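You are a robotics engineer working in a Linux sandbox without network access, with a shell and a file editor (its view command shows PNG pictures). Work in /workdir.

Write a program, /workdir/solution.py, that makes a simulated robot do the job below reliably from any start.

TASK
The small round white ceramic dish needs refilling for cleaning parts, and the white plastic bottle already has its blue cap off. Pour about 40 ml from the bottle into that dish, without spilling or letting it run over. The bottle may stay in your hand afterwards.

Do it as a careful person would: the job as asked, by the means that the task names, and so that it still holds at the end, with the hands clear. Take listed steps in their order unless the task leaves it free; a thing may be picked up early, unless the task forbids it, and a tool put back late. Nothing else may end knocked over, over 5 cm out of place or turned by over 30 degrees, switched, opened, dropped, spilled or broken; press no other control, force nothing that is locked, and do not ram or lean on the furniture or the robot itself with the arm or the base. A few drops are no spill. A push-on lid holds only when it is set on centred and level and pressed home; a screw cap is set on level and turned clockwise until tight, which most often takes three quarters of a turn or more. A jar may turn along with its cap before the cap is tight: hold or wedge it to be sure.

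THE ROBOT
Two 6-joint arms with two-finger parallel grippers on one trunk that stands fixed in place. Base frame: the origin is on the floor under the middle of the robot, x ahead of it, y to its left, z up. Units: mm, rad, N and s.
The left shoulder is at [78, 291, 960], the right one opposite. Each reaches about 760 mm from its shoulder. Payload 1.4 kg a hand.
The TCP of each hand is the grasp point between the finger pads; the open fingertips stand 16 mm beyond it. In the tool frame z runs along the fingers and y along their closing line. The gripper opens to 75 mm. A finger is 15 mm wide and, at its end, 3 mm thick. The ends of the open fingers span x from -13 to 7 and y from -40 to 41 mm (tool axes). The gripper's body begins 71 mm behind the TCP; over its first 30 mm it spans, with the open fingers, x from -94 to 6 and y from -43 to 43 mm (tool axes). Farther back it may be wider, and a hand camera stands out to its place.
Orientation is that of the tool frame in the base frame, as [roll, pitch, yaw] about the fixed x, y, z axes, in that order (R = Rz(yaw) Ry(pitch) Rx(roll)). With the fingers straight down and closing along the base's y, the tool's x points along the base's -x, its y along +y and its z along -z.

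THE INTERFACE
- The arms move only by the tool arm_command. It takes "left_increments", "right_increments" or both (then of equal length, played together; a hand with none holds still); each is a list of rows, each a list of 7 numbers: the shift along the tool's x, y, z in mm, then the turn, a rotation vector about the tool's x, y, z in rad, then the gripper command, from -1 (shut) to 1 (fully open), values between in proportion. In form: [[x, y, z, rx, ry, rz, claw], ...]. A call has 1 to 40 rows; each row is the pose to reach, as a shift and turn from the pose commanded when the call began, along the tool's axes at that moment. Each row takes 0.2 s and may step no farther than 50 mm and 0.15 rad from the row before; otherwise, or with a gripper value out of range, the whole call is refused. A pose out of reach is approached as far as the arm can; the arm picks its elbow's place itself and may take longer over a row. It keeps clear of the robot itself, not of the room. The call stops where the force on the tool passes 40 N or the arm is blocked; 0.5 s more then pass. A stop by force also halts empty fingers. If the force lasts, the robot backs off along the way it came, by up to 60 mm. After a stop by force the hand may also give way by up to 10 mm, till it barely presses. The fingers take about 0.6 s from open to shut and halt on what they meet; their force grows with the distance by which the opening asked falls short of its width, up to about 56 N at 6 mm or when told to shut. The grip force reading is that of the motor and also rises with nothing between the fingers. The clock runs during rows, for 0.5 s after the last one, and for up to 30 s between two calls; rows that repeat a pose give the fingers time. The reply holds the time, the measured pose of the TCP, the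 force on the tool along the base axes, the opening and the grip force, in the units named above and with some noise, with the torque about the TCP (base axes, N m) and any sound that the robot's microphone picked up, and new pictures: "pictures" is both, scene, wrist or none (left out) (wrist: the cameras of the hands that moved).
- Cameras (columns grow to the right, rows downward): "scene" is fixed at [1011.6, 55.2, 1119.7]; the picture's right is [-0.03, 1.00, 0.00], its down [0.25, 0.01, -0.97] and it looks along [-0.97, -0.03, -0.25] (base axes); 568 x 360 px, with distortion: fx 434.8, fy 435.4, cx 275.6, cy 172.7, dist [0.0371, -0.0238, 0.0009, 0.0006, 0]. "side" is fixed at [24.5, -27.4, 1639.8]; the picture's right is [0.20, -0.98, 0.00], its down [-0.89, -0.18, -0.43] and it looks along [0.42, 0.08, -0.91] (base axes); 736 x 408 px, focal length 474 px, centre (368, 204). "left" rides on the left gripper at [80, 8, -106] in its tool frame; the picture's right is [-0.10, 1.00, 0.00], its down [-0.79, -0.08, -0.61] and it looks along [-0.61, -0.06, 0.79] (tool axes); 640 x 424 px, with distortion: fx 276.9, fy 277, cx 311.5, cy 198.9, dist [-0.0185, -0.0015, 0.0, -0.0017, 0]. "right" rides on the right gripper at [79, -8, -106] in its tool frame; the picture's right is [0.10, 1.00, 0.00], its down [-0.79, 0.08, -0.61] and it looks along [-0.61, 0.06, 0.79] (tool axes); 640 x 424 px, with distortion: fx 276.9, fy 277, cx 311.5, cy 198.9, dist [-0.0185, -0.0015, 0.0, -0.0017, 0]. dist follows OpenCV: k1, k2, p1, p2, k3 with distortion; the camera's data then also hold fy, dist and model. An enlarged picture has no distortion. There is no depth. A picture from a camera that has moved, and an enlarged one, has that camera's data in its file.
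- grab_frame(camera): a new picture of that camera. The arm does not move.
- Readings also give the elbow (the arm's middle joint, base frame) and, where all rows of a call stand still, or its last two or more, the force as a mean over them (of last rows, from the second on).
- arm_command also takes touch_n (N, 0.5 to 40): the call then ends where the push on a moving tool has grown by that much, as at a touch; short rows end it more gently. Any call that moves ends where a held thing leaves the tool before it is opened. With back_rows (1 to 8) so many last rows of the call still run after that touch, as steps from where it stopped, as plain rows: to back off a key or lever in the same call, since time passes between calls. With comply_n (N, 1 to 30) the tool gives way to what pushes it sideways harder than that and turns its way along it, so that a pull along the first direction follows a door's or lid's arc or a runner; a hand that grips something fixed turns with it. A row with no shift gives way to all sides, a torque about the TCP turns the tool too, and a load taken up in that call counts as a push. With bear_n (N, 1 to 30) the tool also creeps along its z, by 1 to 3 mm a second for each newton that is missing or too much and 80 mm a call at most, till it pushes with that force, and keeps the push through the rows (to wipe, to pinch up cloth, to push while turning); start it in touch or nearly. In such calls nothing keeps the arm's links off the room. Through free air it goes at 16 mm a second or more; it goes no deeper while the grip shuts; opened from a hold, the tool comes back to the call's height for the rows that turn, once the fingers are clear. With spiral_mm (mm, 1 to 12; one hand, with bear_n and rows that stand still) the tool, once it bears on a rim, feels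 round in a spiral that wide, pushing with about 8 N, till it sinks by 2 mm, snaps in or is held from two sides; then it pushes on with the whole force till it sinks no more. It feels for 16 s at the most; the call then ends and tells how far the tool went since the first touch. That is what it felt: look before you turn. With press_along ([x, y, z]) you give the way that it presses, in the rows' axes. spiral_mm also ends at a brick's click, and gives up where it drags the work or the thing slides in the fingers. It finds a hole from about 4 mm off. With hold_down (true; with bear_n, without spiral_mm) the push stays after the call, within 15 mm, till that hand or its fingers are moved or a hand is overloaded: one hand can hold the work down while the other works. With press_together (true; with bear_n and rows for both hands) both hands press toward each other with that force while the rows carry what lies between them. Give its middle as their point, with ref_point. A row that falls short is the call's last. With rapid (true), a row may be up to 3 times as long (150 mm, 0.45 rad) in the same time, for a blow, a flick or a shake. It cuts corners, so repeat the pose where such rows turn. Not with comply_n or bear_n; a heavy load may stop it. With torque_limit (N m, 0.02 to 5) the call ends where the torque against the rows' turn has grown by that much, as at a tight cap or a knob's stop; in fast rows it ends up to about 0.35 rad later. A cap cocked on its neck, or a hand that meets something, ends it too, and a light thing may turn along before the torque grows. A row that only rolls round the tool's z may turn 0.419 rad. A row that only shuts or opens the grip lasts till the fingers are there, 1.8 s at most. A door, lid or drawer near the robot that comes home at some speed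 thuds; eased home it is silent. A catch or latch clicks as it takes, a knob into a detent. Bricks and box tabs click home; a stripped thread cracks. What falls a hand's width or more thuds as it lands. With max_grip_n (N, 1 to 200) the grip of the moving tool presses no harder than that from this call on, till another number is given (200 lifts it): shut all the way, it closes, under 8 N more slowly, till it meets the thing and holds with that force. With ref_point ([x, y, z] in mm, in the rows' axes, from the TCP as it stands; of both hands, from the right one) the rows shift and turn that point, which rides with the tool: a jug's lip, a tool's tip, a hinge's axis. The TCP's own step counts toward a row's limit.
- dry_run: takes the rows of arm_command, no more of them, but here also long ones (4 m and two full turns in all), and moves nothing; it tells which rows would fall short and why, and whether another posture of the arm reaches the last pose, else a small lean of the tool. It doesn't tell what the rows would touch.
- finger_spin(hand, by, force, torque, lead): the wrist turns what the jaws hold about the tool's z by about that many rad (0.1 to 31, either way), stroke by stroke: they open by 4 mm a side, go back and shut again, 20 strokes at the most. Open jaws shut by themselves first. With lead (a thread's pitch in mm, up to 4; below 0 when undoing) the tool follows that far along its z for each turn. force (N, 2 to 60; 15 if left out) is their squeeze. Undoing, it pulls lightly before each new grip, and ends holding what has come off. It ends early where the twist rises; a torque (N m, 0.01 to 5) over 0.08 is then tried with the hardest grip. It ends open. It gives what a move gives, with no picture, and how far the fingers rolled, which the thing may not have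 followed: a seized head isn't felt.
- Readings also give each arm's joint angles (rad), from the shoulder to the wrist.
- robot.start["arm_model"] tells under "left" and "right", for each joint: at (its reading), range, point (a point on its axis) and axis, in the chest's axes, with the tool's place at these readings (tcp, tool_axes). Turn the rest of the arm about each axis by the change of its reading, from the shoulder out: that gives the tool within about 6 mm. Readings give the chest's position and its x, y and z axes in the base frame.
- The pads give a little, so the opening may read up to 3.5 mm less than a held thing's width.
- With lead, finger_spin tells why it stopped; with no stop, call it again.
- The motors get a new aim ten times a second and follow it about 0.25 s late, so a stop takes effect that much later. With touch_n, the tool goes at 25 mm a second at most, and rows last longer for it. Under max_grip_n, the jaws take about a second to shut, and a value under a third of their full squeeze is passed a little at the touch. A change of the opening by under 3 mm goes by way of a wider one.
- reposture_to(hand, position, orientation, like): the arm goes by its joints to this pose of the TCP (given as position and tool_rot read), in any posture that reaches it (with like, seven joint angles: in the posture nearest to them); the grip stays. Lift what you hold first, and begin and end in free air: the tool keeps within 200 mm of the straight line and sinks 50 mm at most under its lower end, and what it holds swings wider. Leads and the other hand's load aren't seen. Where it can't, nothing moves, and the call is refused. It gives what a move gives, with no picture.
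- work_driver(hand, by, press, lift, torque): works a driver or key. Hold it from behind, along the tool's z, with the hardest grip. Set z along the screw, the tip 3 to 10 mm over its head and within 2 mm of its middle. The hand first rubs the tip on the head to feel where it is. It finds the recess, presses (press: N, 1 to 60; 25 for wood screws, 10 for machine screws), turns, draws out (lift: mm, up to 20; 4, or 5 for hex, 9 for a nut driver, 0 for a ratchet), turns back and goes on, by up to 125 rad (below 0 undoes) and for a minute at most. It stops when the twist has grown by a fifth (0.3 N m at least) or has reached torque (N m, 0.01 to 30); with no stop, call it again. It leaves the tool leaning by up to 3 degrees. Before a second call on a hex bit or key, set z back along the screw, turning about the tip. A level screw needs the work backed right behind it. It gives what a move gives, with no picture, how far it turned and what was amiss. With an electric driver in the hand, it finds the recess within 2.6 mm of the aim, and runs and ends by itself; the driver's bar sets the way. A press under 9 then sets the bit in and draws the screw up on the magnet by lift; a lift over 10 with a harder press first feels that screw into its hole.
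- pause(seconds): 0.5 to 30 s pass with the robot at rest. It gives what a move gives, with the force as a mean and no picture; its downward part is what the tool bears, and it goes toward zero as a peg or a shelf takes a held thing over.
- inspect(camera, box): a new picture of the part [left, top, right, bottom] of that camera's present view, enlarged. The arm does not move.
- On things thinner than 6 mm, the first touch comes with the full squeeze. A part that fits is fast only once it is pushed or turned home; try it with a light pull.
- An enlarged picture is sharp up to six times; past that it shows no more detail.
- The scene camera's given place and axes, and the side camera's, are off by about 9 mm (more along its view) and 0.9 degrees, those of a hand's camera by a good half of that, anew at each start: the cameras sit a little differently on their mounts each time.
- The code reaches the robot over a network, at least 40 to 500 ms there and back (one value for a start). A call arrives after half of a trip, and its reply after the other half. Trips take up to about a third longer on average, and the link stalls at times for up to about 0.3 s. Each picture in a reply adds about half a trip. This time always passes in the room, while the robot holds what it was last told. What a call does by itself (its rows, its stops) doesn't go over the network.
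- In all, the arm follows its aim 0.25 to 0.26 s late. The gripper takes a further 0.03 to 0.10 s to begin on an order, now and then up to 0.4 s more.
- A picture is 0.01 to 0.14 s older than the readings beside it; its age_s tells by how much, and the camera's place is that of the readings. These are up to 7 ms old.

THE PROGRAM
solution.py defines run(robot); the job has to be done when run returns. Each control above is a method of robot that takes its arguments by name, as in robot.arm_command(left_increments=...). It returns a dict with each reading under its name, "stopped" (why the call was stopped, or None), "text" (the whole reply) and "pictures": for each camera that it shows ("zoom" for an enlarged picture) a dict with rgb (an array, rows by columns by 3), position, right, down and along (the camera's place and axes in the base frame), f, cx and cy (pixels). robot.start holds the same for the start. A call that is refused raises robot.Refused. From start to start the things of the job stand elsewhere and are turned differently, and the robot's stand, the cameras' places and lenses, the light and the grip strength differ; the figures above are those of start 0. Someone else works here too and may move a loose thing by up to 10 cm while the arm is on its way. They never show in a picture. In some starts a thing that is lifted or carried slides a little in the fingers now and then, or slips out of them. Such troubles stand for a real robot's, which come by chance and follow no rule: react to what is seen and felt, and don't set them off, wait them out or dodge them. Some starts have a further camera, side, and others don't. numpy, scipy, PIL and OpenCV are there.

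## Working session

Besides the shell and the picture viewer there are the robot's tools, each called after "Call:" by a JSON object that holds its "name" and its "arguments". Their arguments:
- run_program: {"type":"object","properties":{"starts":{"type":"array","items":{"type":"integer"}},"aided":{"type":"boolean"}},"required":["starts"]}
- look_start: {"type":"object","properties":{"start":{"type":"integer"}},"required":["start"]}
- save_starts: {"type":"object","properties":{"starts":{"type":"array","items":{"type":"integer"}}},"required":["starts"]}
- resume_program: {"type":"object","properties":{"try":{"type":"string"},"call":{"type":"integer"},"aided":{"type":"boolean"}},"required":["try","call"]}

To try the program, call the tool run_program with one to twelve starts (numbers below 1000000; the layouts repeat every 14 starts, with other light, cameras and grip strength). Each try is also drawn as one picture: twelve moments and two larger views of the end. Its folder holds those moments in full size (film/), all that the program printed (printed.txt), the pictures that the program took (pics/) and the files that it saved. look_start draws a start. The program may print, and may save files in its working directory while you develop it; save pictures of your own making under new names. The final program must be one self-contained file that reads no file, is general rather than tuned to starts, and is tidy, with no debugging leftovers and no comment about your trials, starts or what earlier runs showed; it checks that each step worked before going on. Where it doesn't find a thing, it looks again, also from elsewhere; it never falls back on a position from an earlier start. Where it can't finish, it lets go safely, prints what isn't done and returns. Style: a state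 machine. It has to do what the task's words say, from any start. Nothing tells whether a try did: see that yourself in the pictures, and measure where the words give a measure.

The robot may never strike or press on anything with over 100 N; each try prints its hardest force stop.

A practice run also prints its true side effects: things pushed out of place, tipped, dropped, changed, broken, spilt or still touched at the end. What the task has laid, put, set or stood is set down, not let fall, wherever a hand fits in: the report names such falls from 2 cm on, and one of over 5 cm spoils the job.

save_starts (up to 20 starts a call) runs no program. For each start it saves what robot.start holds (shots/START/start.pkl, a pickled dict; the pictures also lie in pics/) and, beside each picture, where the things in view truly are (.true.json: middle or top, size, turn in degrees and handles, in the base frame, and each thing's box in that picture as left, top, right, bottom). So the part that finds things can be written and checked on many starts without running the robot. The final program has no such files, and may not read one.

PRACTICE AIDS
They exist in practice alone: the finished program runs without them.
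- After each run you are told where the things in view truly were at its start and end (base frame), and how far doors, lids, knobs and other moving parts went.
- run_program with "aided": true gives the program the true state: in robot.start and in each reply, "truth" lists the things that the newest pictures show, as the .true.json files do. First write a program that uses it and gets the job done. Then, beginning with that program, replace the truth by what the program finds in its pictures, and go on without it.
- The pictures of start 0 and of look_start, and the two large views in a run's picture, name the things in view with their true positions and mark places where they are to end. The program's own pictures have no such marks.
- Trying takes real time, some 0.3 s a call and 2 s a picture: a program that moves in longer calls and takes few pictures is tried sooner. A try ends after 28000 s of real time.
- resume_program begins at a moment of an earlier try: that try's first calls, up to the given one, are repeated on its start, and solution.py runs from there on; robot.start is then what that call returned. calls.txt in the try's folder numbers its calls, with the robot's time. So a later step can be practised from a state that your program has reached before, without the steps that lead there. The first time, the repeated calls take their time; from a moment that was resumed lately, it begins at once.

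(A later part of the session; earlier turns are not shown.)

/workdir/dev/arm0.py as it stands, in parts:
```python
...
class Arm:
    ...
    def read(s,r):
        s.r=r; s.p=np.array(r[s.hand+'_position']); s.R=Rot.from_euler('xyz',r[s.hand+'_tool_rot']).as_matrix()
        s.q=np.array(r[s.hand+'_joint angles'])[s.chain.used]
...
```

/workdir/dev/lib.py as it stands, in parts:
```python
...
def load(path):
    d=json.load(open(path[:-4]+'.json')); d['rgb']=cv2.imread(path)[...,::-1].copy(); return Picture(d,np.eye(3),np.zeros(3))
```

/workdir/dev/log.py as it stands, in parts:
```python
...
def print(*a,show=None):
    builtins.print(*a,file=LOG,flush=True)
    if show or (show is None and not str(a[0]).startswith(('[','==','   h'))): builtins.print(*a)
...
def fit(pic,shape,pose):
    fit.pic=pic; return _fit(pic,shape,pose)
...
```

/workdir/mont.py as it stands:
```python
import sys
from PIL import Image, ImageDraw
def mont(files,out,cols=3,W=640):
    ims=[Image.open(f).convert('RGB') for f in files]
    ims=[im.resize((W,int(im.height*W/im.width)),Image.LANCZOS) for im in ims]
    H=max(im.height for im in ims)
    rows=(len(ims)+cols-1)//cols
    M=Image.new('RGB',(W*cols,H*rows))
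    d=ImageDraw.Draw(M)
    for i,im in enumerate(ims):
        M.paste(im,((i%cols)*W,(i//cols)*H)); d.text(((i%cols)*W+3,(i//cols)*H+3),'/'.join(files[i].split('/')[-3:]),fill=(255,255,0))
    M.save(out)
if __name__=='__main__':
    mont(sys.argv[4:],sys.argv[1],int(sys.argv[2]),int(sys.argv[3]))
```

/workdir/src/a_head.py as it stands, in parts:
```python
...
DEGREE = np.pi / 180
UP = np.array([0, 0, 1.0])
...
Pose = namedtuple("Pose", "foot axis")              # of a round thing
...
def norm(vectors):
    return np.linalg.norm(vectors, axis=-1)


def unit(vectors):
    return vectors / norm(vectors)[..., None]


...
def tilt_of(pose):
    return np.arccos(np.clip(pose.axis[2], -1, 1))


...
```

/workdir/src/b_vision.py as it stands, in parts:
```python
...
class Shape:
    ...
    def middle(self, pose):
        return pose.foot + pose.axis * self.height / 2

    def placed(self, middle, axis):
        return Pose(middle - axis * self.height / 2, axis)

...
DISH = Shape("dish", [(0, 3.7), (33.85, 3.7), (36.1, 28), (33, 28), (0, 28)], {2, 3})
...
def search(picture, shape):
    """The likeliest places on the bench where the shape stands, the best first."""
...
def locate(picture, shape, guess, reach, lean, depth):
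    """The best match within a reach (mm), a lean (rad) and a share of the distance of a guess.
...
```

View /workdir/runs/021_start20/film.png

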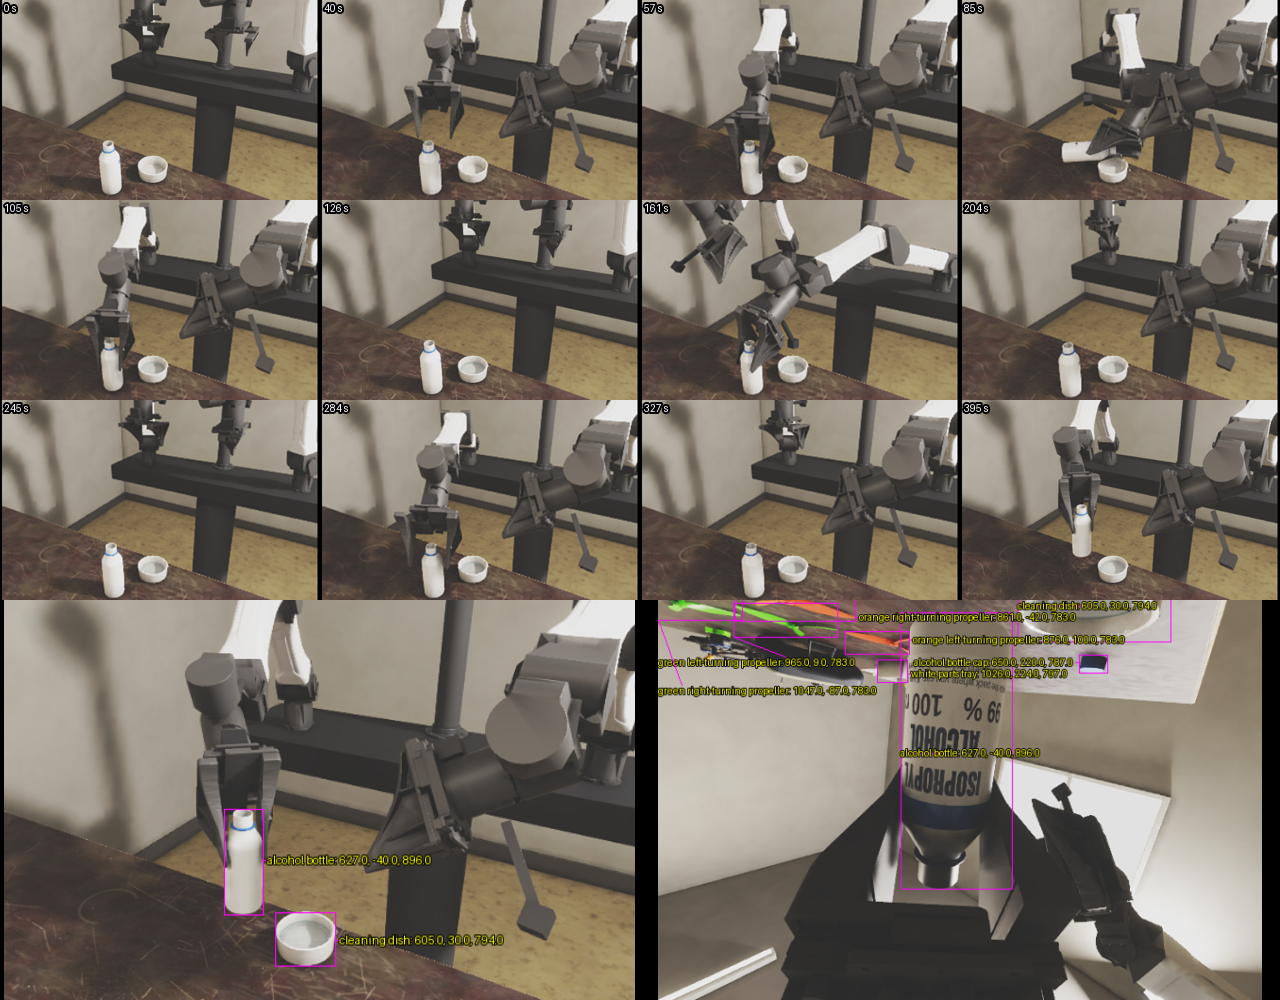

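```bash
cd /workdir; grep -v '^\[ mount' runs/021_start38/log.txt | cut -c1-170 | head -190
```

```text
== look [2 0s]
[4 0s] scene dish q=0.95 mid [ 493.1 -121.   791. ] d [-1.9  4.  -3. ] tilt 0.9 dax 0.9 | [483, -110, 794] 0
[6 0s] scene bottle q=0.84 mid [522.8  74.7 834.8] d [-4.7 12.2 -6.5] tilt 2.1 dax 2.1 | [512, 82, 841] 0
== choose [6 0s]
[ plan left -1.45 grasp [-26.1  30. ] pour [-134.2   60. ] 14.5 [ 0.   0.7  1.1  1.   1.  -1.3]
== watch [6 0s]
[9 32s] right dish q=0.92 mid [ 485.5 -103.7  804.3] d [-7.6 17.4 10.3] tilt 2.4 dax 2.4 | [483, -110, 794] 0
== reach [9 32s]
[12 37s] left bottle q=0.81 mid [519.2  74.1 859.4] d [-3.9  1.6 18.1] tilt 2.7 dax 2.7 | [512, 82, 841] 0
[16 41s] left bottle q=0.70 mid [512.6  76.  861.3] d [-6.6  1.9  1.8] tilt 4.0 dax 1.3 | [512, 82, 841] 0
[20 44s] left bottle q=0.58 mid [511.2  74.4 859.8] d [-1.3 -1.6 -1.5] tilt 4.1 dax 0.2 | [512, 82, 841] 0
== grasp [22 47s]
[23 47s] left bottle q=0.67 mid [509.6  74.3 857.3] d [-1.7 -0.1 -2.5] tilt 4.3 dax 0.1 | [512, 82, 841] 0
== check_hold [27 55s]
Trouble in step grasp: the bottle has slipped.
== recover [27 55s]
== withdraw [27 55s]
== look [31 70s]
[33 70s] scene dish q=0.95 mid [ 493.1 -120.9  791. ] d [-1.9  4.1 -3. ] tilt 0.9 dax 0.9 | [483, -110, 794] 0
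[35 70s] scene bottle q=0.80 mid [514.3  78.6 835.1] d [-5.7 13.6 -6.2] tilt 1.6 dax 1.6 | [503, 86, 841] 0
== choose [35 70s]
[ plan left -1.45 grasp [-26.1  30. ] pour [-134.2   60. ] 14.5 [ 0.   0.7  1.1  1.   1.  -1.3]
== watch [35 70s]
[38 103s] right dish q=0.95 mid [ 485.6 -103.6  804.7] d [-7.5 17.6 10.7] tilt 2.3 dax 2.3 | [483, -110, 794] 0
== reach [38 103s]
[41 108s] left bottle q=0.80 mid [510.5  78.4 859.5] d [-3.8  1.5 18.2] tilt 2.8 dax 2.8 | [503, 86, 841] 0
[45 112s] left bottle q=0.68 mid [504.1  80.6 861.3] d [-6.5  2.2  1.8] tilt 4.1 dax 1.3 | [503, 86, 841] 0
[49 115s] left bottle q=0.58 mid [502.7  79.3 860. ] d [-1.3 -1.3 -1.3] tilt 4.0 dax 0.2 | [503, 86, 841] 0
== grasp [51 118s]
[52 118s] left bottle q=0.66 mid [500.9  78.7 857.2] d [-1.8 -0.5 -2.7] tilt 3.7 dax 0.3 | [503, 86, 841] 0
== check_hold [55 125s]
[56 125s] left bottle q=0.59 mid [499.4  81.3 904.7] d [ 0.2  1.5 -0.4] tilt 3.0 dax 0.6 | [501, 89, 887] 1
   hold [ 5.  -0.6 71.8] [ 0.4 29.4  0.1] 42.0
== carry [56 125s]
[58 125s] right dish q=0.91 mid [ 486.4 -110.1  793.7] d [ 0.   0.5 -0.3] tilt 0.0 dax 0.0 | [483, -110, 794] 0
[62 130s] right dish q=0.95 mid [ 486.4 -110.2  793.8] d [ 0.  -0.1  0.1] tilt 0.0 dax 0.0 | [483, -110, 794] 0
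== align [62 130s]
== check_hold [63 135s]
[64 135s] left bottle q=0.65 mid [525.3 -71.  898.1] d [0.7 0.7 0.2] tilt 56.0 dax 1.9 | [530, -60, 881] 57
   hold [ 5.7 -1.2 72.3] [ 0.7 31.3  0.2] 42.0
[66 135s] right dish q=0.94 mid [ 486.4 -110.1  793.9] d [-0.   0.1  0. ] tilt 0.0 dax 0.0 | [483, -110, 794] 0
[67 135s] right bottle q=0.73 mid [535.5 -61.  880.9] d [ 8.8  7.7 -0.4] tilt 57.4 dax 0.7 | [530, -60, 881] 57
== check_hold [68 138s]
[69 138s] left bottle q=0.67 mid [514.9 -83.4 881.4] d [-0.1 -0.1 -0.3] tilt 63.4 dax 0.1 | [522, -72, 865] 65
   hold [ 5.7 -1.2 72.3] [ 0.7 31.3  0.2] 42.0
[71 138s] right dish q=0.92 mid [ 486.4 -110.1  793.8] d [ 0.   0.  -0.1] tilt 0.0 dax 0.0 | [483, -110, 794] 0
[72 138s] right bottle q=0.89 mid [526.3 -72.8 864.6] d [1.2 0.6 0.1] tilt 65.5 dax 0.8 | [522, -72, 865] 65
== check_hold [73 142s]
[74 142s] left bottle q=0.68 mid [513.7 -81.  858.5] d [ 0.2  0.4 -0.1] tilt 70.4 dax 0.0 | [521, -70, 842] 72
   hold [ 5.7 -1.2 72.3] [ 0.7 31.3  0.2] 42.0
[76 142s] right dish q=0.92 mid [ 486.3 -110.   793.8] d [-0.1  0.   0. ] tilt 0.1 dax 0.1 | [483, -110, 794] 0
[77 142s] right bottle q=0.83 mid [526.  -71.9 842.4] d [ 1.8 -0.7  0.9] tilt 72.7 dax 1.0 | [521, -70, 842] 72
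== pour [77 142s]
[ DOSE asked 87.1 read 87.2 [ 1.1 -0.5  0. ] mis [ 11.2   9.9 -17.5] [ 1.3 -1.6 -0.5] mid [525.6 -71.3 854.2]
== gauge [80 153s]
[83 157s] right dish q=0.90 mid [ 486.1 -110.   793.8] d [-0.2  0.  -0. ] tilt 0.0 dax 0.0 | [483, -110, 794] 0
[  GAUGE 28.7 ml [0.088, 12.7] at 87.1
Trouble in step pour: injected 2.
== recover [83 157s]
== set_down [84 162s]
== withdraw [89 170s]
== look [93 185s]
[95 185s] scene dish q=0.91 mid [ 493.1 -120.8  790.8] d [-1.9  4.2 -3.2] tilt 0.9 dax 0.9 | [483, -110, 794] 0
[97 185s] scene bottle q=0.80 mid [516.8  77.4 835. ] d [-5.7 14.9 -6.3] tilt 1.6 dax 1.6 | [506, 85, 841] 0
== choose [97 185s]
[ plan right -1.99 grasp [39.4 30. ] pour [ 82.5 -30. ] 6.6 [ 0.9 -0.2  2.3  0.6  1.8  1.3]
== watch [97 185s]
[100 204s] left dish q=0.94 mid [ 488.1 -127.8  824.5] d [-4.9 -6.7 30.5] tilt 4.1 dax 4.1 | [483, -110, 794] 0
== reach [100 204s]
[103 209s] right bottle q=0.88 mid [504.3  94.3 851.9] d [-12.6  18.6  10.6] tilt 3.9 dax 3.9 | [506, 85, 841] 0
[106 212s] right bottle q=0.78 mid [500.2  90.8 852.2] d [-4.1 -3.4  0.2] tilt 4.8 dax 1.4 | [506, 85, 841] 0
[109 216s] right bottle q=0.69 mid [501.2  89.3 851.1] d [ 1.  -1.5 -1.1] tilt 5.4 dax 1.1 | [506, 85, 841] 0
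== grasp [112 220s]
[113 220s] right bottle q=0.64 mid [503.   87.  850.5] d [ 1.8 -2.4 -0.6] tilt 4.8 dax 0.9 | [506, 85, 841] 0
== check_hold [116 226s]
[117 226s] right bottle q=0.56 mid [499.   89.3 896.9] d [-2.5  3.5  0.4] tilt 4.7 dax 0.7 | [501, 87, 886] 1
   hold [ 2.8 -0.2 68.7] [-0.1 28.5 -0. ] 42.2
== carry [117 226s]
[119 226s] left dish q=0.85 mid [ 480.4 -116.6  793.8] d [ 0.2  0.  -0.2] tilt 0.1 dax 0.1 | [483, -110, 794] 0
[122 231s] left dish q=0.94 mid [ 480.1 -116.5  794. ] d [-0.2  0.1  0.2] tilt 0.0 dax 0.0 | [483, -110, 794] 0
== align [122 231s]
== check_hold [123 236s]
[124 236s] right bottle q=0.55 mid [ 477.1 -172.4  896.1] d [ 0.9 -3.7 -5. ] tilt 53.7 dax 2.1 | [479, -176, 896] 57
   hold [ 0.8 -0.2 74.5] [-0.3 30.5 -0.1] 42.0
[126 236s] left dish q=0.93 mid [ 480.2 -116.4  794.1] d [0.1 0.  0. ] tilt 0.1 dax 0.1 | [483, -110, 794] 0
[127 236s] left bottle q=0.96 mid [ 477.5 -183.9  896. ] d [ 4.1 -7.1 19.5] tilt 57.0 dax 4.6 | [479, -176, 897] 57
== check_hold [128 239s]
[129 239s] right bottle q=0.48 mid [ 473.1 -155.8  861.1] d [-0.4 -0.4 -0.1] tilt 61.8 dax 0.1 | [476, -159, 863] 65
   hold [ 0.8 -0.2 74.5] [-0.3 30.5 -0.1] 42.0
[131 239s] left dish q=0.88 mid [ 480.3 -116.4  794.2] d [0.1 0.  0.1] tilt 0.0 dax 0.0 | [483, -110, 794] 0
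[132 239s] left bottle q=0.63 mid [ 476.9 -169.   861.9] d [ 3.1 -2.1  0.9] tilt 64.7 dax 0.9 | [476, -159, 863] 65
[133 239s] left bottle q=0.62 mid [ 477.3 -169.3  861.8] d [ 3.4 -2.4  0.7] tilt 64.7 dax 1.0 | [476, -159, 863] 65
Trouble in step align: the left camera doesn't show the bottle where it should be.
== recover [133 239s]
== set_down [134 246s]
== withdraw [139 255s]
== look [143 267s]
[145 267s] scene dish q=0.95 mid [ 493.1 -121.   791. ] d [-1.9  4.  -3. ] tilt 0.9 dax 0.9 | [483, -110, 794] 0
[147 267s] scene bottle q=0.82 mid [520.8  77.9 835. ] d [-4.2 12.9 -6.3] tilt 2.0 dax 2.0 | [510, 86, 841] 0
== choose [147 267s]
[ plan left -1.79 grasp [-25.9  30. ] pour [-119.2   60. ] 14.5 [ 0.   0.7  1.1  1.   1.  -1.3]
== watch [147 267s]
[150 291s] right dish q=0.92 mid [ 485.4 -103.4  804.8] d [-7.7 17.8 10.8] tilt 2.4 dax 2.4 | [483, -110, 794] 0
== reach [150 291s]
[153 296s] left bottle q=0.81 mid [517.1  77.6 859. ] d [-3.9  1.9 17.7] tilt 2.7 dax 2.7 | [510, 86, 841] 0
[157 300s] left bottle q=0.70 mid [510.7  79.4 861.3] d [-6.4  1.7  2.4] tilt 4.0 dax 1.4 | [510, 86, 841] 0
[161 303s] left bottle q=0.58 mid [509.7  79.3 859.9] d [-1.  -0.1 -1.4] tilt 3.9 dax 0.2 | [510, 86, 841] 0
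== grasp [163 306s]
[164 306s] left bottle q=0.65 mid [507.5  77.6 857.5] d [-2.3 -1.7 -2.4] tilt 3.9 dax 0.1 | [510, 86, 841] 0
== check_hold [167 314s]
Trouble in step grasp: the bottle has slipped.
== recover [167 314s]
== withdraw [167 314s]
== look [171 329s]
[173 329s] scene dish q=0.92 mid [ 493.1 -120.9  790.9] d [-1.9  4.1 -3.1] tilt 0.9 dax 0.9 | [483, -110, 794] 0
[175 329s] scene bottle q=0.83 mid [527.5  71.4 835. ] d [-5.  13.9 -6.3] tilt 2.0 dax 2.0 | [517, 79, 841] 0
== choose [175 329s]
[ plan right -1.95 grasp [38.3 30. ] pour [ 82.4 -30. ] 6.6 [ 0.8 -0.1  2.3  0.4  1.8  1.3]
== watch [175 329s]
[178 357s] left dish q=0.95 mid [ 487.3 -126.7  822.9] d [-5.8 -5.6 28.9] tilt 4.1 dax 4.1 | [483, -110, 794] 0
== reach [178 357s]
[181 361s] right bottle q=0.87 mid [515.5  87.5 852.1] d [-12.3  18.2  10.8] tilt 3.9 dax 3.9 | [517, 79, 841] 0
[185 365s] right bottle q=0.77 mid [511.6  85.5 852.5] d [-3.9 -1.9  0.4] tilt 4.7 dax 1.2 | [517, 79, 841] 0
[189 370s] right bottle q=0.63 mid [511.9  84.2 851.9] d [ 0.3 -1.4 -0.5] tilt 4.4 dax 0.7 | [517, 79, 841] 0
== grasp [191 373s]
[192 373s] right bottle q=0.65 mid [514.6  81.2 850.2] d [ 2.6 -3.  -1.7] tilt 4.9 dax 1.1 | [517, 79, 841] 0
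== check_hold [195 380s]
[196 380s] right bottle q=0.55 mid [511.3  84.5 897.9] d [-2.5  2.7  1.2] tilt 4.8 dax 0.7 | [513, 82, 887] 1
   hold [ 3.   0.  68.6] [-0.2 30.9 -0.1] 41.8
== carry [196 380s]
[198 380s] left dish q=0.89 mid [ 479.7 -117.   794.1] d [0.1 0.2 0.1] tilt 0.0 dax 0.0 | [483, -110, 794] 0
[202 385s] left dish q=0.95 mid [ 479.7 -117.   794.1] d [-0.   0.1 -0. ] tilt 0.0 dax 0.0 | [483, -110, 794] 0
== align [202 385s]
== check_hold [203 390s]
[204 390s] right bottle q=0.46 mid [ 470.2 -172.   895.1] d [ 0.6  0.8 -0.4] tilt 57.8 dax 0.8 | [472, -175, 896] 61
   hold [ 3.   0.  68.6] [-0.2 30.9 -0.1] 41.8
[206 390s] left dish q=0.92 mid [ 479.8 -116.8  794.1] d [0.1 0.1 0. ] tilt 0.0 dax 0.0 | [483, -110, 794] 0
[207 390s] left bottle q=0.59 mid [ 493.7 -207.3  888.8] d [ 21.4 -33.9   7.4] tilt 56.4 dax 3.0 | [472, -175, 896] 61
[208 390s] left bottle q=0.63 mid [ 497.7 -208.9  886. ] d [ 25.5 -35.5   4.6] tilt 58.6 dax 0.7 | [472, -175, 896] 61
Trouble in step align: the left camera doesn't show the bottle where it should be.
== recover [208 390s]
== set_down [209 397s]
== withdraw [214 406s]
== look [219 419s]
[221 419s] scene dish q=0.96 mid [ 493.2 -121.   790.9] d [-1.8  4.  -3.1] tilt 0.9 dax 0.9 | [483, -110, 794] 0
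[223 419s] scene bottle q=0.83 mid [532.   72.4 834.8] d [-5.5 14.9 -6.5] tilt 2.0 dax 2.0 | [521, 80, 841] 0
== choose [223 419s]
[ plan left -1.45 grasp [-25.9  30. ] pour [-134.2   60. ] 14.5 [ 0.   0.7  1.1  1.   1.  -1.3]
== watch [223 419s]
[226 450s] right dish q=0.96 mid [ 485.3 -103.5  804.5] d [-7.8 17.6 10.5] tilt 2.3 dax 2.3 | [483, -110, 794] 0
== reach [226 450s]
[229 454s] left bottle q=0.79 mid [528.4  71.9 859. ] d [-3.8  1.6 17.7] tilt 2.6 dax 2.6 | [521, 80, 841] 0
[233 458s] left bottle q=0.71 mid [521.9  73.6 861.3] d [-6.5  1.7  2.3] tilt 4.2 dax 1.5 | [521, 80, 841] 0
[237 462s] left bottle q=0.56 mid [520.5  72.7 860. ] d [-1.3 -0.9 -1.3] tilt 3.7 dax 0.5 | [521, 80, 841] 0
== grasp [239 465s]
[240 465s] left bottle q=0.66 mid [518.6  71.7 857.5] d [-2.  -1.  -2.5] tilt 4.0 dax 0.3 | [521, 80, 841] 0
== check_hold [243 472s]
[244 472s] left bottle q=0.55 mid [517.6  74.1 906. ] d [0.6 2.7 0.6] tilt 3.5 dax 0.3 | [519, 80, 889] 1
   hold [ 3.9 -0.7 69.1] [-0.2 30.8 -0. ] 41.8
== carry [244 472s]
[246 472s] right dish q=0.88 mid [ 486.1 -110.7  794. ] d [ 0.  -0.1 -0. ] tilt 0.1 dax 0.1 | [483, -110, 794] 0
[250 476s] right dish q=0.95 mid [ 486.1 -110.7  794.1] d [0.  0.  0.1] tilt 0.0 dax 0.0 | [483, -110, 794] 0
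== align [250 476s]
== check_hold [251 481s]
[252 481s] left bottle q=0.65 mid [524.  -70.4 894.2] d [ 0.   1.7 -1.9] tilt 55.0 dax 3.8 | [529, -60, 877] 56
   hold [ 5.   0.6 70.8] [ 0.3 34.6  0.1] 41.5
[254 481s] right dish q=0.95 mid [ 486.1 -110.7  794.1] d [-0. -0.  0.] tilt 0.0 dax 0.0 | [483, -110, 794] 0
[255 481s] right bottle q=0.86 mid [534.  -60.4 877. ] d [ 8.2  7.8 -2.6] tilt 56.1 dax 0.5 | [529, -60, 877] 56
== check_hold [256 485s]
[257 485s] left bottle q=0.66 mid [515.2 -84.3 884.1] d [1.5 0.  1.2] tilt 63.8 dax 0.3 | [522, -73, 868] 66
   hold [ 4.9 -1.3 71.3] [ 0.3 34.9  0.1] 41.5
[259 485s] right dish q=0.93 mid [ 486.1 -110.6  794. ] d [ 0.   0.1 -0.1] tilt 0.0 dax 0.0 | [483, -110, 794] 0
[260 485s] right bottle q=0.89 mid [526.4 -74.2 867.8] d [1.2 0.1 0.8] tilt 66.0 dax 1.2 | [522, -73, 868] 66
== check_hold [261 488s]
[262 488s] left bottle q=0.66 mid [514.  -81.7 860.7] d [-0.   0.   0.4] tilt 70.3 dax 0.0 | [522, -71, 845] 72
   hold [ 4.9 -1.3 71.3] [ 0.3 34.9  0.1] 41.8
[264 488s] right dish q=0.90 mid [ 486.1 -110.6  794.1] d [0. 0. 0.] tilt 0.1 dax 0.1 | [483, -110, 794] 0
[265 488s] right bottle q=0.82 mid [526.7 -73.1 845. ] d [ 2.9 -1.3  2. ] tilt 72.7 dax 1.0 | [522, -71, 845] 72
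== gauge [266 492s]
[269 496s] right dish q=0.90 mid [ 486.1 -110.6  794.1] d [-0.   0.   0.1] tilt 0.0 dax 0.0 | [483, -110, 794] 0
[  GAUGE 28.7 ml [0.086, 12.7] at 0.0
== pour [269 496s]
== check_hold [270 498s]
[271 498s] left bottle q=0.67 mid [513.6 -80.9 861.9] d [-0.1 -0.   0.2] tilt 69.8 dax 0.0 | [522, -70, 846] 72
   hold [ 4.9 -1.3 71.3] [ 0.3 34.9  0.1] 41.8
[273 498s] right dish q=0.90 mid [ 485.9 -110.5  794.1] d [-0.2  0.2 -0. ] tilt 0.1 dax 0.1 | [483, -110, 794] 0
[ DOSE asked 90.2 read 90.1 [ 1.5 -0.2 -0. ] mis [ 11.1   9.9 -16.7] [ 1.4 -1.7 -0.6] mid [525.2 -71.8 857.7]
== gauge [276 510s]
[279 514s] right dish q=0.90 mid [ 485.8 -110.3  794.3] d [-0.   0.1  0.1] tilt 0.0 dax 0.0 | [483, -110, 794] 0
[  GAUGE 43.2 ml [0.089, 17.3] at 90.2
```

```bash
cd /workdir; ls runs/021_start38 | head -20; sed -n '20,34p' runs/021_start38/calls.txt | cut -c1-600
```

```text
calls.txt
film
film.png
log.txt
o004.jpg
o006.jpg
o009.jpg
o012.jpg
o016.jpg
o020.jpg
o023.jpg
o033.jpg
o035.jpg
o038.jpg
o041.jpg
o045.jpg
o049.jpg
o052.jpg
o056.jpg
o058.jpg
20 44.4 s inspect
21 46.2 s arm_command
22 47.2 s arm_command
23 47.3 s grab_frame
24 50.9 s arm_command
25 53.1 s arm_command
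26 54.1 s arm_command
27 55.1 s arm_command
28 57.7 s arm_command
29 59.0 s arm_command
30 64.4 s arm_command
31 70.2 s arm_command
32 70.4 s grab_frame
33 71.4 s inspect
34 72.0 s grab_frame
```

```bash
cd /workdir; grep -v '^\[ mount' runs/021_start29/log.txt | cut -c1-170 | sed -n '/injected/,$p' | head -60; ls runs/021_start29/o*.jpg | tr '\n' ' ' | sed 's#runs/021_start29/##g'; python3 mont.py pics/m.png 3 520 runs/021_start38/o127.jpg runs/021_start38/o132.jpg runs/021_start38/o133.jpg runs/021_start38/o207.jpg runs/021_start38/o208.jpg runs/021_start38/o204.jpg
```

```text
Trouble in step pour: injected 2.
== recover [53 82s]
== set_down [54 86s]
== withdraw [60 96s]
== look [64 109s]
[66 109s] scene dish q=0.74 mid [393.7 -73.9 804.1] d [-16.3  33.6  10.1] tilt 1.6 dax 1.6 | [408, -65, 794] 0
[68 109s] scene bottle q=0.81 mid [483.4  22.6 851.1] d [-21.6  32.6   9.8] tilt 1.2 dax 1.2 | [499, 25, 841] 0
== choose [68 109s]
[ plan left -1.05 grasp [-33.3  30. ] pour [ 11.7 -40. ] 9.4 [ 0.1  0.5  1.2  1.2  1.2 -1. ]
== watch [68 109s]
[71 135s] right dish q=0.54 mid [402.7 -20.  743.9] d [  9.1  54.2 -50.1] tilt 8.2 dax 8.2 | [408, -65, 794] 0
[72 135s] right dish q=0.54 mid [405.4 -19.4 743.8] d [ 11.8  54.9 -50.2] tilt 8.1 dax 8.1 | [408, -65, 794] 0
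Trouble in step watch: the right camera doesn't show the dish where it should be.
== recover [72 135s]
== withdraw [72 135s]
== look [75 145s]
[77 145s] scene dish q=0.75 mid [392.7 -71.8 804.8] d [-17.3  35.7  10.8] tilt 1.5 dax 1.5 | [408, -65, 794] 0
[79 145s] scene bottle q=0.85 mid [483.7  22.1 851. ] d [-21.3  32.1   9.7] tilt 1.2 dax 1.2 | [499, 25, 841] 0
== choose [79 145s]
[ plan left -1.11 grasp [-33.4  30. ] pour [ 26.8 -40. ] 9.4 [ 0.1  0.2  1.8  0.7  0.7 -1.8]
== watch [79 145s]
[82 165s] right dish q=0.49 mid [397.4 -26.8 749.6] d [  4.9  45.3 -44.4] tilt 9.4 dax 9.4 | [408, -65, 794] 0
[83 165s] right dish q=0.49 mid [397.3 -26.7 749.6] d [  4.8  45.4 -44.4] tilt 9.4 dax 9.4 | [408, -65, 794] 0
Trouble in step watch: the right camera doesn't show the dish where it should be.
== recover [83 165s]
== withdraw [83 165s]
== look [86 177s]
[88 177s] scene dish q=0.74 mid [392.7 -71.8 804.8] d [-17.3  35.7  10.8] tilt 1.5 dax 1.5 | [408, -65, 794] 0
[90 177s] scene bottle q=0.81 mid [483.4  22.5 851.1] d [-21.6  32.5   9.8] tilt 1.3 dax 1.3 | [499, 25, 841] 0
== choose [90 177s]
[ plan left -1.11 grasp [-33.3  30. ] pour [ 26.8 -40. ] 9.4 [ 0.1  0.2  1.8  0.7  0.7 -1.8]
== watch [90 177s]
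[93 202s] right dish q=0.48 mid [396.8 -27.5 749.9] d [  4.3  44.7 -44.1] tilt 9.4 dax 9.4 | [408, -65, 794] 0
[94 202s] right dish q=0.48 mid [396.8 -27.4 749.9] d [  4.3  44.7 -44.1] tilt 9.4 dax 9.4 | [408, -65, 794] 0
Trouble in step watch: the right camera doesn't show the dish where it should be.
== recover [94 202s]
== withdraw [94 202s]
== look [97 214s]
[99 214s] scene dish q=0.75 mid [392.7 -71.9 804.8] d [-17.3  35.6  10.8] tilt 1.5 dax 1.5 | [408, -65, 794] 0
[101 214s] scene bottle q=0.86 mid [483.8  22.  850.9] d [-21.2  32.    9.6] tilt 1.2 dax 1.2 | [499, 25, 841] 0
== choose [101 214s]
[ plan right -1.99 grasp [17.3 23. ] pour [-10.6  20. ] 3.9 [ 1.  -0.3  2.4  0.5  1.7 -1.5]
== watch [101 214s]
[104 252s] left dish q=0.85 mid [409.1 -77.6 811.9] d [16.5 -5.4 17.9] tilt 3.2 dax 3.2 | [408, -65, 794] 0
== reach [104 252s]
[107 256s] right bottle q=0.83 mid [500.   31.  845.7] d [17.4  9.4  4.4] tilt 0.4 dax 0.4 | [499, 25, 841] 0
[111 260s] right bottle q=0.53 mid [507.3  29.6 846.6] d [ 7.3 -1.4  1. ] tilt 3.6 dax 3.7 | [499, 25, 841] 0
[114 263s] right bottle q=0.57 mid [507.2  30.3 846.8] d [-0.1  0.7  0.1] tilt 2.1 dax 1.4 | [499, 25, 841] 0
== grasp [116 266s]
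[117 266s] right bottle q=0.54 mid [504.3  27.5 845.5] d [-3.  -2.8 -1.3] tilt 0.9 dax 2.7 | [499, 25, 841] 0
[120 269s] right bottle q=0.55 mid [502.8  28.3 844.1] d [-1.5  0.8 -1.4] tilt 3.1 dax 2.4 | [499, 25, 841] 0
== check_hold [123 276s]
[124 276s] right bottle q=0.52 mid [501.6  26.6 894.5] d [-1.  -1.2  2. ] tilt 4.4 dax 2.3 | [496, 22, 889] 2
   hold [ 5.5 -0.8 73.7] [-1.9 26.8 -0.5] 41.2
== carry [124 276s]
[126 276s] left dish q=0.77 mid [405.1 -66.  793.9] d [ 0.4  0.3 -0.1] tilt 0.0 dax 0.0 | [408, -65, 794] 0
[129 280s] left dish q=0.89 mid [405.2 -65.9 794. ] d [0.1 0.  0.1] tilt 0.0 dax 0.0 | [408, -65, 794] 0
== align [129 280s]
== check_hold [130 284s]
[131 284s] right bottle q=0.50 mid [349.1 -54.2 894.1] d [-2.8 -1.5  2. ] tilt 57.5 dax 2.5 | [347, -56, 894] 57
o004.jpg o006.jpg o009.jpg o012.jpg o016.jpg o020.jpg o023.jpg o027.jpg o029.jpg o032.jpg o034.jpg o036.jpg o037.jpg o039.jpg o041.jpg o042.jpg o044.jpg o046.jpg o047.jpg o053.jpg o066.jpg o068.jpg o071.jpg o072.jpg o077.jpg o079.jpg o082.jpg o083.jpg o088.jpg o090.jpg o093.jpg o094.jpg o099.jpg o101.jpg o104.jpg o107.jpg o111.jpg o114.jpg o117.jpg o120.jpg o124.jpg o126.jpg o129.jpg o131.jpg o133.jpg o134.jpg o136.jpg o138.jpg o139.jpg o141.jpg o143.jpg o144.jpg o148.jpg o150.jpg o152.jpg o158.jpg o160.jpg o162.jpg o168.jpg 
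```

View /workdir/pics/m.png

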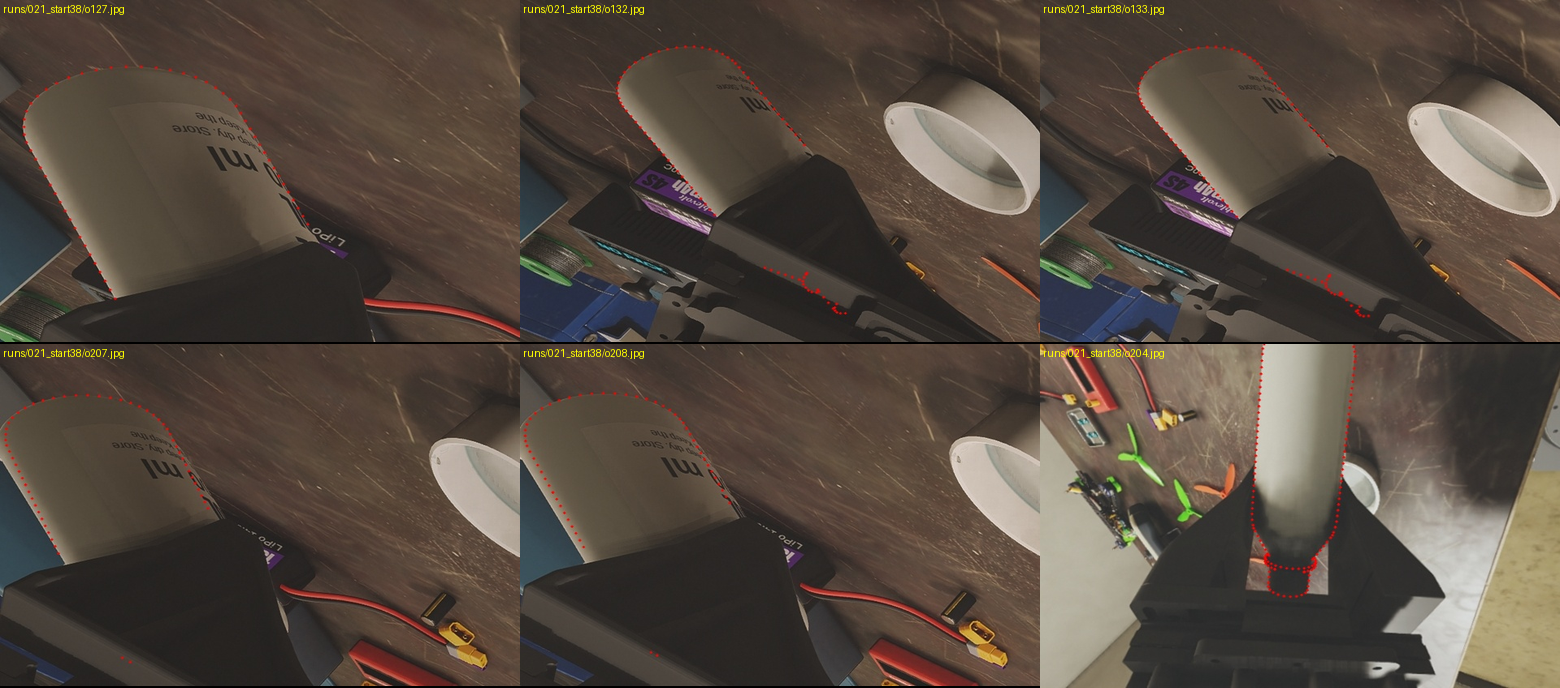

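```bash
cd /workdir; head -14 runs/021_start29/log.txt | cut -c1-170;  python3 mont.py pics/m.png 3 520 runs/021_start29/o009.jpg runs/021_start29/o071.jpg runs/021_start29/o082.jpg runs/021_start29/o066.jpg runs/021_start29/o004.jpg runs/021_start29/o104.jpg; ls runs/021_start29/pics | head -30
```

```text
[ mount left [ 0.5 -3.9 -5.8]
[ mount right [-5.4  7.4  4.6]
== look [2 0s]
[4 0s] scene dish q=0.77 mid [392.6 -71.7 804.8] d [-17.4  35.8  10.8] tilt 1.5 dax 1.5 | [408, -65, 794] 0
[6 0s] scene bottle q=0.86 mid [484.4  24.1 851. ] d [-23.1  34.1   9.7] tilt 1.1 dax 1.1 | [500, 27, 841] 0
== choose [6 0s]
[ plan left -1.04 grasp [-33.1  30. ] pour [ 11.8 -40. ] 9.4 [ 0.1  0.5  1.2  1.2  1.2 -1. ]
== watch [6 0s]
[9 30s] right dish q=0.88 mid [407.9 -61.7 794.7] d [15.4 10.4  0.7] tilt 0.8 dax 0.8 | [408, -65, 794] 0
== reach [9 30s]
[12 34s] left bottle q=0.89 mid [504.8  18.5 856.5] d [21.5 -5.2 15.2] tilt 2.2 dax 2.2 | [500, 27, 841] 0
[16 38s] left bottle q=0.81 mid [500.3  21.1 857.1] d [-4.5  2.6  0.6] tilt 3.3 dax 1.2 | [500, 27, 841] 0
[20 42s] left bottle q=0.65 mid [499.   20.9 856.4] d [-1.3 -0.2 -0.7] tilt 2.6 dax 0.7 | [500, 27, 841] 0
== grasp [22 45s]
000_left.json
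000_left.png
000_right.json
000_right.png
000_scene.json
000_scene.png
000_side.json
000_side.png
001_left.json
001_left.png
002_right.json
002_right.png
003_scene.json
003_scene.png
004_zoom.json
004_zoom.png
005_scene.json
005_scene.png
006_zoom.json
006_zoom.png
009_right.json
009_right.png
010_zoom.json
010_zoom.png
012_left.json
012_left.png
013_zoom.json
013_zoom.png
017_left.json
017_left.png
```

View /workdir/pics/m.png

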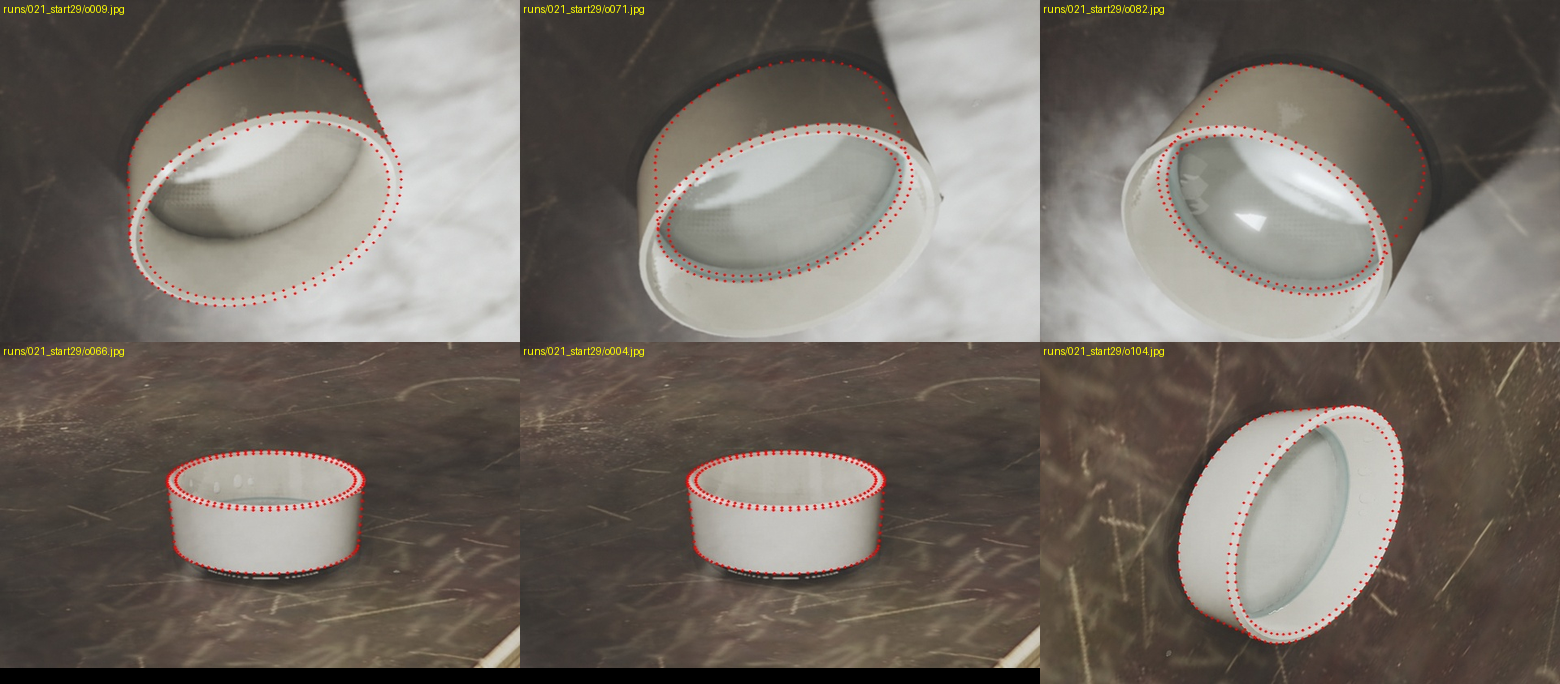

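```bash
cd /workdir; cat dev/lib.py; cat dev/p2.py; ls runs/021_start29/pics | sed -n '60,110p' | tr '\n' ' '; cat runs/021_start29/pics/009_right.json; grep -n "" runs/021_start29/calls.txt | sed -n '68,76p'; nproc
```

```text
import pickle,json,time,sys,glob
exec(''.join(open(f).read() for f in sorted(glob.glob('/workdir/src/[a-f]_*.py'))))
np.set_printoptions(suppress=True,precision=2,linewidth=220)
def load(path):
    d=json.load(open(path[:-4]+'.json')); d['rgb']=cv2.imread(path)[...,::-1].copy(); return Picture(d,np.eye(3),np.zeros(3))
exec(open('/workdir/dev/p1.py').read().split("if __name__")[0])
from multiprocessing import Pool
def one(i):
    r,B,D=layout(i); arms=[Arm(r,'left'),Arm(r,'right')]; out=[]
    for a,o in (arms,arms[::-1]):
        P=list(plans(a,o,B,D,None))
        if not P: out.append((-99,f'{i} None')); continue
        p=max(P,key=lambda p:p.score)
        way=o.body(np.linspace(o.joints,p.lookout,6),0)
        h=hold_of(approach(B,p.grasp)[-1],B)
        q,s=a.trace([pouring(D,Pour(*[np.array([v]) for v in p.pour]),h,*st) for st in STAGES])
        g=Grasp(np.array([p.grasp.azimuth]),*p.grasp[1:]); qg,sg=a.trace(approach(B,g))
        out.append((p.score,f'{i} '+show(p,D)+' low %d'%((way.centres[...,2]-way.radii).min()-780)+' slack g %.2f p %.2f elb %.2f'%(sg[0],s[0],q[:,0,2].min())+' room %d'%room(a.body(qg,75),(DISH,D)).min()))
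    return max(out)[1]+'  | other %.2f'%min(out)[0]
with Pool(4) as P: print('\n'.join(P.map(one,range(14))))
046_right.png 047_zoom.json 047_zoom.png 048_zoom.json 048_zoom.png 051_left.json 051_left.png 052_right.json 052_right.png 053_zoom.json 053_zoom.png 054_zoom.json 054_zoom.png 061_right.json 061_right.png 062_zoom.json 062_zoom.png 077_scene.json 077_scene.png 078_zoom.json 078_zoom.png 079_scene.json 079_scene.png 080_zoom.json 080_zoom.png 083_right.json 083_right.png 084_zoom.json 084_zoom.png 085_zoom.json 085_zoom.png 090_scene.json 090_scene.png 091_zoom.json 091_zoom.png 092_scene.json 092_scene.png 093_zoom.json 093_zoom.png 096_right.json 096_right.png 097_zoom.json 097_zoom.png 098_zoom.json 098_zoom.png 103_scene.json 103_scene.png 104_zoom.json 104_zoom.png 105_scene.json 105_scene.png {"position": [430.4, -324.0, 1036.5], "right": [-0.9499, 0.3125, 0.0056], "down": [0.1526, 0.448, 0.8809], "along": [0.2727, 0.8376, -0.4733], "f": 276.9, "cx": 311.5, "cy": 198.9, "fy": 277.0, "dist": [-0.0185, -0.0015, 0.0, -0.0017, 0], "model": "radial", "age_s": 0.108}68:68 112.5 s inspect
69:69 135.1 s arm_command
70:70 135.2 s grab_frame
71:71 135.7 s inspect
72:72 136.8 s inspect
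73:73 139.2 s arm_command
74:74 140.4 s arm_command
75:75 145.0 s arm_command
76:76 145.1 s grab_frame
2
```

```bash
cd /workdir; python3 - <<'EOF'
import re,glob,numpy as np
for d in sorted(glob.glob('runs/*_start*')):
    try: L=open(d+'/log.txt').read().splitlines()
    except: continue
    dish=[];bot=[];held=False
    for l in L:
        if l.startswith('== check_hold'): held=True
        m=re.search(r' (dish|bottle) q=.*\| \[(-?\d+), (-?\d+), (-?\d+)\]',l)
        if m:
            p=np.array([int(m[i]) for i in (2,3,4)])
            if m[1]=='dish': dish.append(p)
            elif not held: bot.append(p)
    if dish and bot:
        a=np.linalg.norm(np.array(dish)-dish[0],axis=1).max(); b=np.linalg.norm(np.array(bot)-bot[0],axis=1).max()
        if a>2 or b>2: print(d,'dish moved',round(a),'bottle moved before first hold',round(b))
print(len(glob.glob('runs/*_start*')))
EOF
```

```text
runs/015_start20 dish moved 0 bottle moved before first hold 44
runs/015_start24 dish moved 2 bottle moved before first hold 0
66
```

```bash
cd /workdir; cat > dev/t9.py <<'EOF'
exec(open('/workdir/dev/lib.py').read())
def case(view,zoom,shape,guess,reach,lean):
    view,pic=load(view),load(zoom)
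    dist=norm(shape.middle(guess)-view.eye); depth=.01+.7*reach/dist
    t=time.time(); rough=locate(view,shape,guess,reach,lean,depth); t1=time.time()-t
    abreast=shape.placed(view.eye+unit(shape.middle(rough)-view.eye)*dist,guess.axis)
    print('rough',shape.middle(rough),tilt_of(rough)/DEGREE,'%.2fs'%t1)
    for name,s in (('near',None),('local',(rough,5,.06,.12)),('prior',(abreast,9,lean,depth))):
        t=time.time(); p,q=fit(pic,shape,locate(pic,shape,*s) if s else rough)
        print('  ',name,'%.2f'%q,shape.middle(p),'%.1f'%(tilt_of(p)/DEGREE),'%.2fs'%(time.time()-t))
P='/workdir/runs/021_start29/pics/'
for v,z in (('083_right','084_zoom'),('096_right','097_zoom'),('009_right','010_zoom')):
  for g in ([393.7,-73.9,780],[410,-50,790],[400,-60,760]):
    case(P+v+'.png',P+z+'.png',DISH,Pose(np.array(g,float),UP),45,.1)
EOF
python3 dev/t9.py; ls runs/021_start38/pics | awk -F_ '$1>225 && $1<250' | tr '\n' ' '
```

```text
rough [398.24 -36.76 752.2 ] 4.65269310040854 0.37s
   near 0.31 [397.53 -29.13 743.85] 5.8 0.05s
   local 0.52 [397.75 -24.79 739.42] 8.1 0.31s
   prior 0.77 [400.28 -66.73 790.65] 0.8 0.35s
rough [398.86 -33.   749.17] 2.3949338133568863 0.41s
   near 0.30 [397.49 -29.12 743.83] 5.7 0.09s
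   local 0.52 [397.76 -24.75 739.39] 8.1 0.35s
   prior 0.77 [400.28 -66.73 790.65] 0.8 0.27s
rough [398.65 -34.71 750.48] 3.470075648155787 0.29s
   near 0.31 [397.53 -29.07 743.8 ] 5.8 0.05s
   local 0.52 [397.75 -24.78 739.42] 8.1 0.29s
   prior 0.77 [400.28 -66.73 790.65] 0.8 0.29s
rough [398.78 -33.33 742.56] 5.921255250171854 0.37s
   near 0.46 [399.13 -35.83 744.72] 8.7 0.06s
   local 0.49 [398.91 -32.82 741.4 ] 9.4 0.31s
   prior 0.72 [410.5  -68.98 786.26] 0.5 0.44s
rough [398.2  -31.84 741.3 ] 5.744149856837886 0.37s
   near 0.46 [399.14 -35.85 744.74] 8.7 0.07s
   local 0.49 [398.91 -32.82 741.39] 9.4 0.46s
   prior 0.72 [410.5  -68.98 786.26] 0.5 0.38s
rough [399.17 -33.1  742.67] 6.185416399732159 0.45s
   near 0.46 [399.14 -35.85 744.75] 8.7 0.05s
   local 0.48 [398.94 -32.68 741.28] 9.3 0.41s
   prior 0.72 [410.5  -68.98 786.26] 0.5 0.30s
rough [400.55 -59.22 780.29] 0.9400373574856888 0.36s
   near 0.60 [400.03 -65.14 786.85] 0.8 0.06s
   local 0.88 [400.39 -67.22 790.33] 0.8 0.35s
   prior 0.88 [400.39 -67.22 790.33] 0.8 0.38s
rough [400.37 -59.21 780.5 ] 1.373285932955752 0.33s
   near 0.59 [400.02 -65.22 786.93] 0.8 0.05s
   local 0.88 [400.39 -67.22 790.33] 0.8 0.25s
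   prior 0.88 [400.39 -67.22 790.33] 0.8 0.25s
rough [400.48 -57.93 779.25] 2.225890195541364 0.32s
   near 0.37 [399.88 -56.43 778.24] 3.8 0.06s
   local 0.88 [400.39 -67.22 790.33] 0.8 0.30s
   prior 0.88 [400.39 -67.22 790.33] 0.8 0.29s
226_zoom.json 226_zoom.png 229_left.json 229_left.png 230_zoom.json 230_zoom.png 232_right.json 232_right.png 233_left.json 233_left.png 234_zoom.json 234_zoom.png 235_zoom.json 235_zoom.png 236_zoom.json 236_zoom.png 
```

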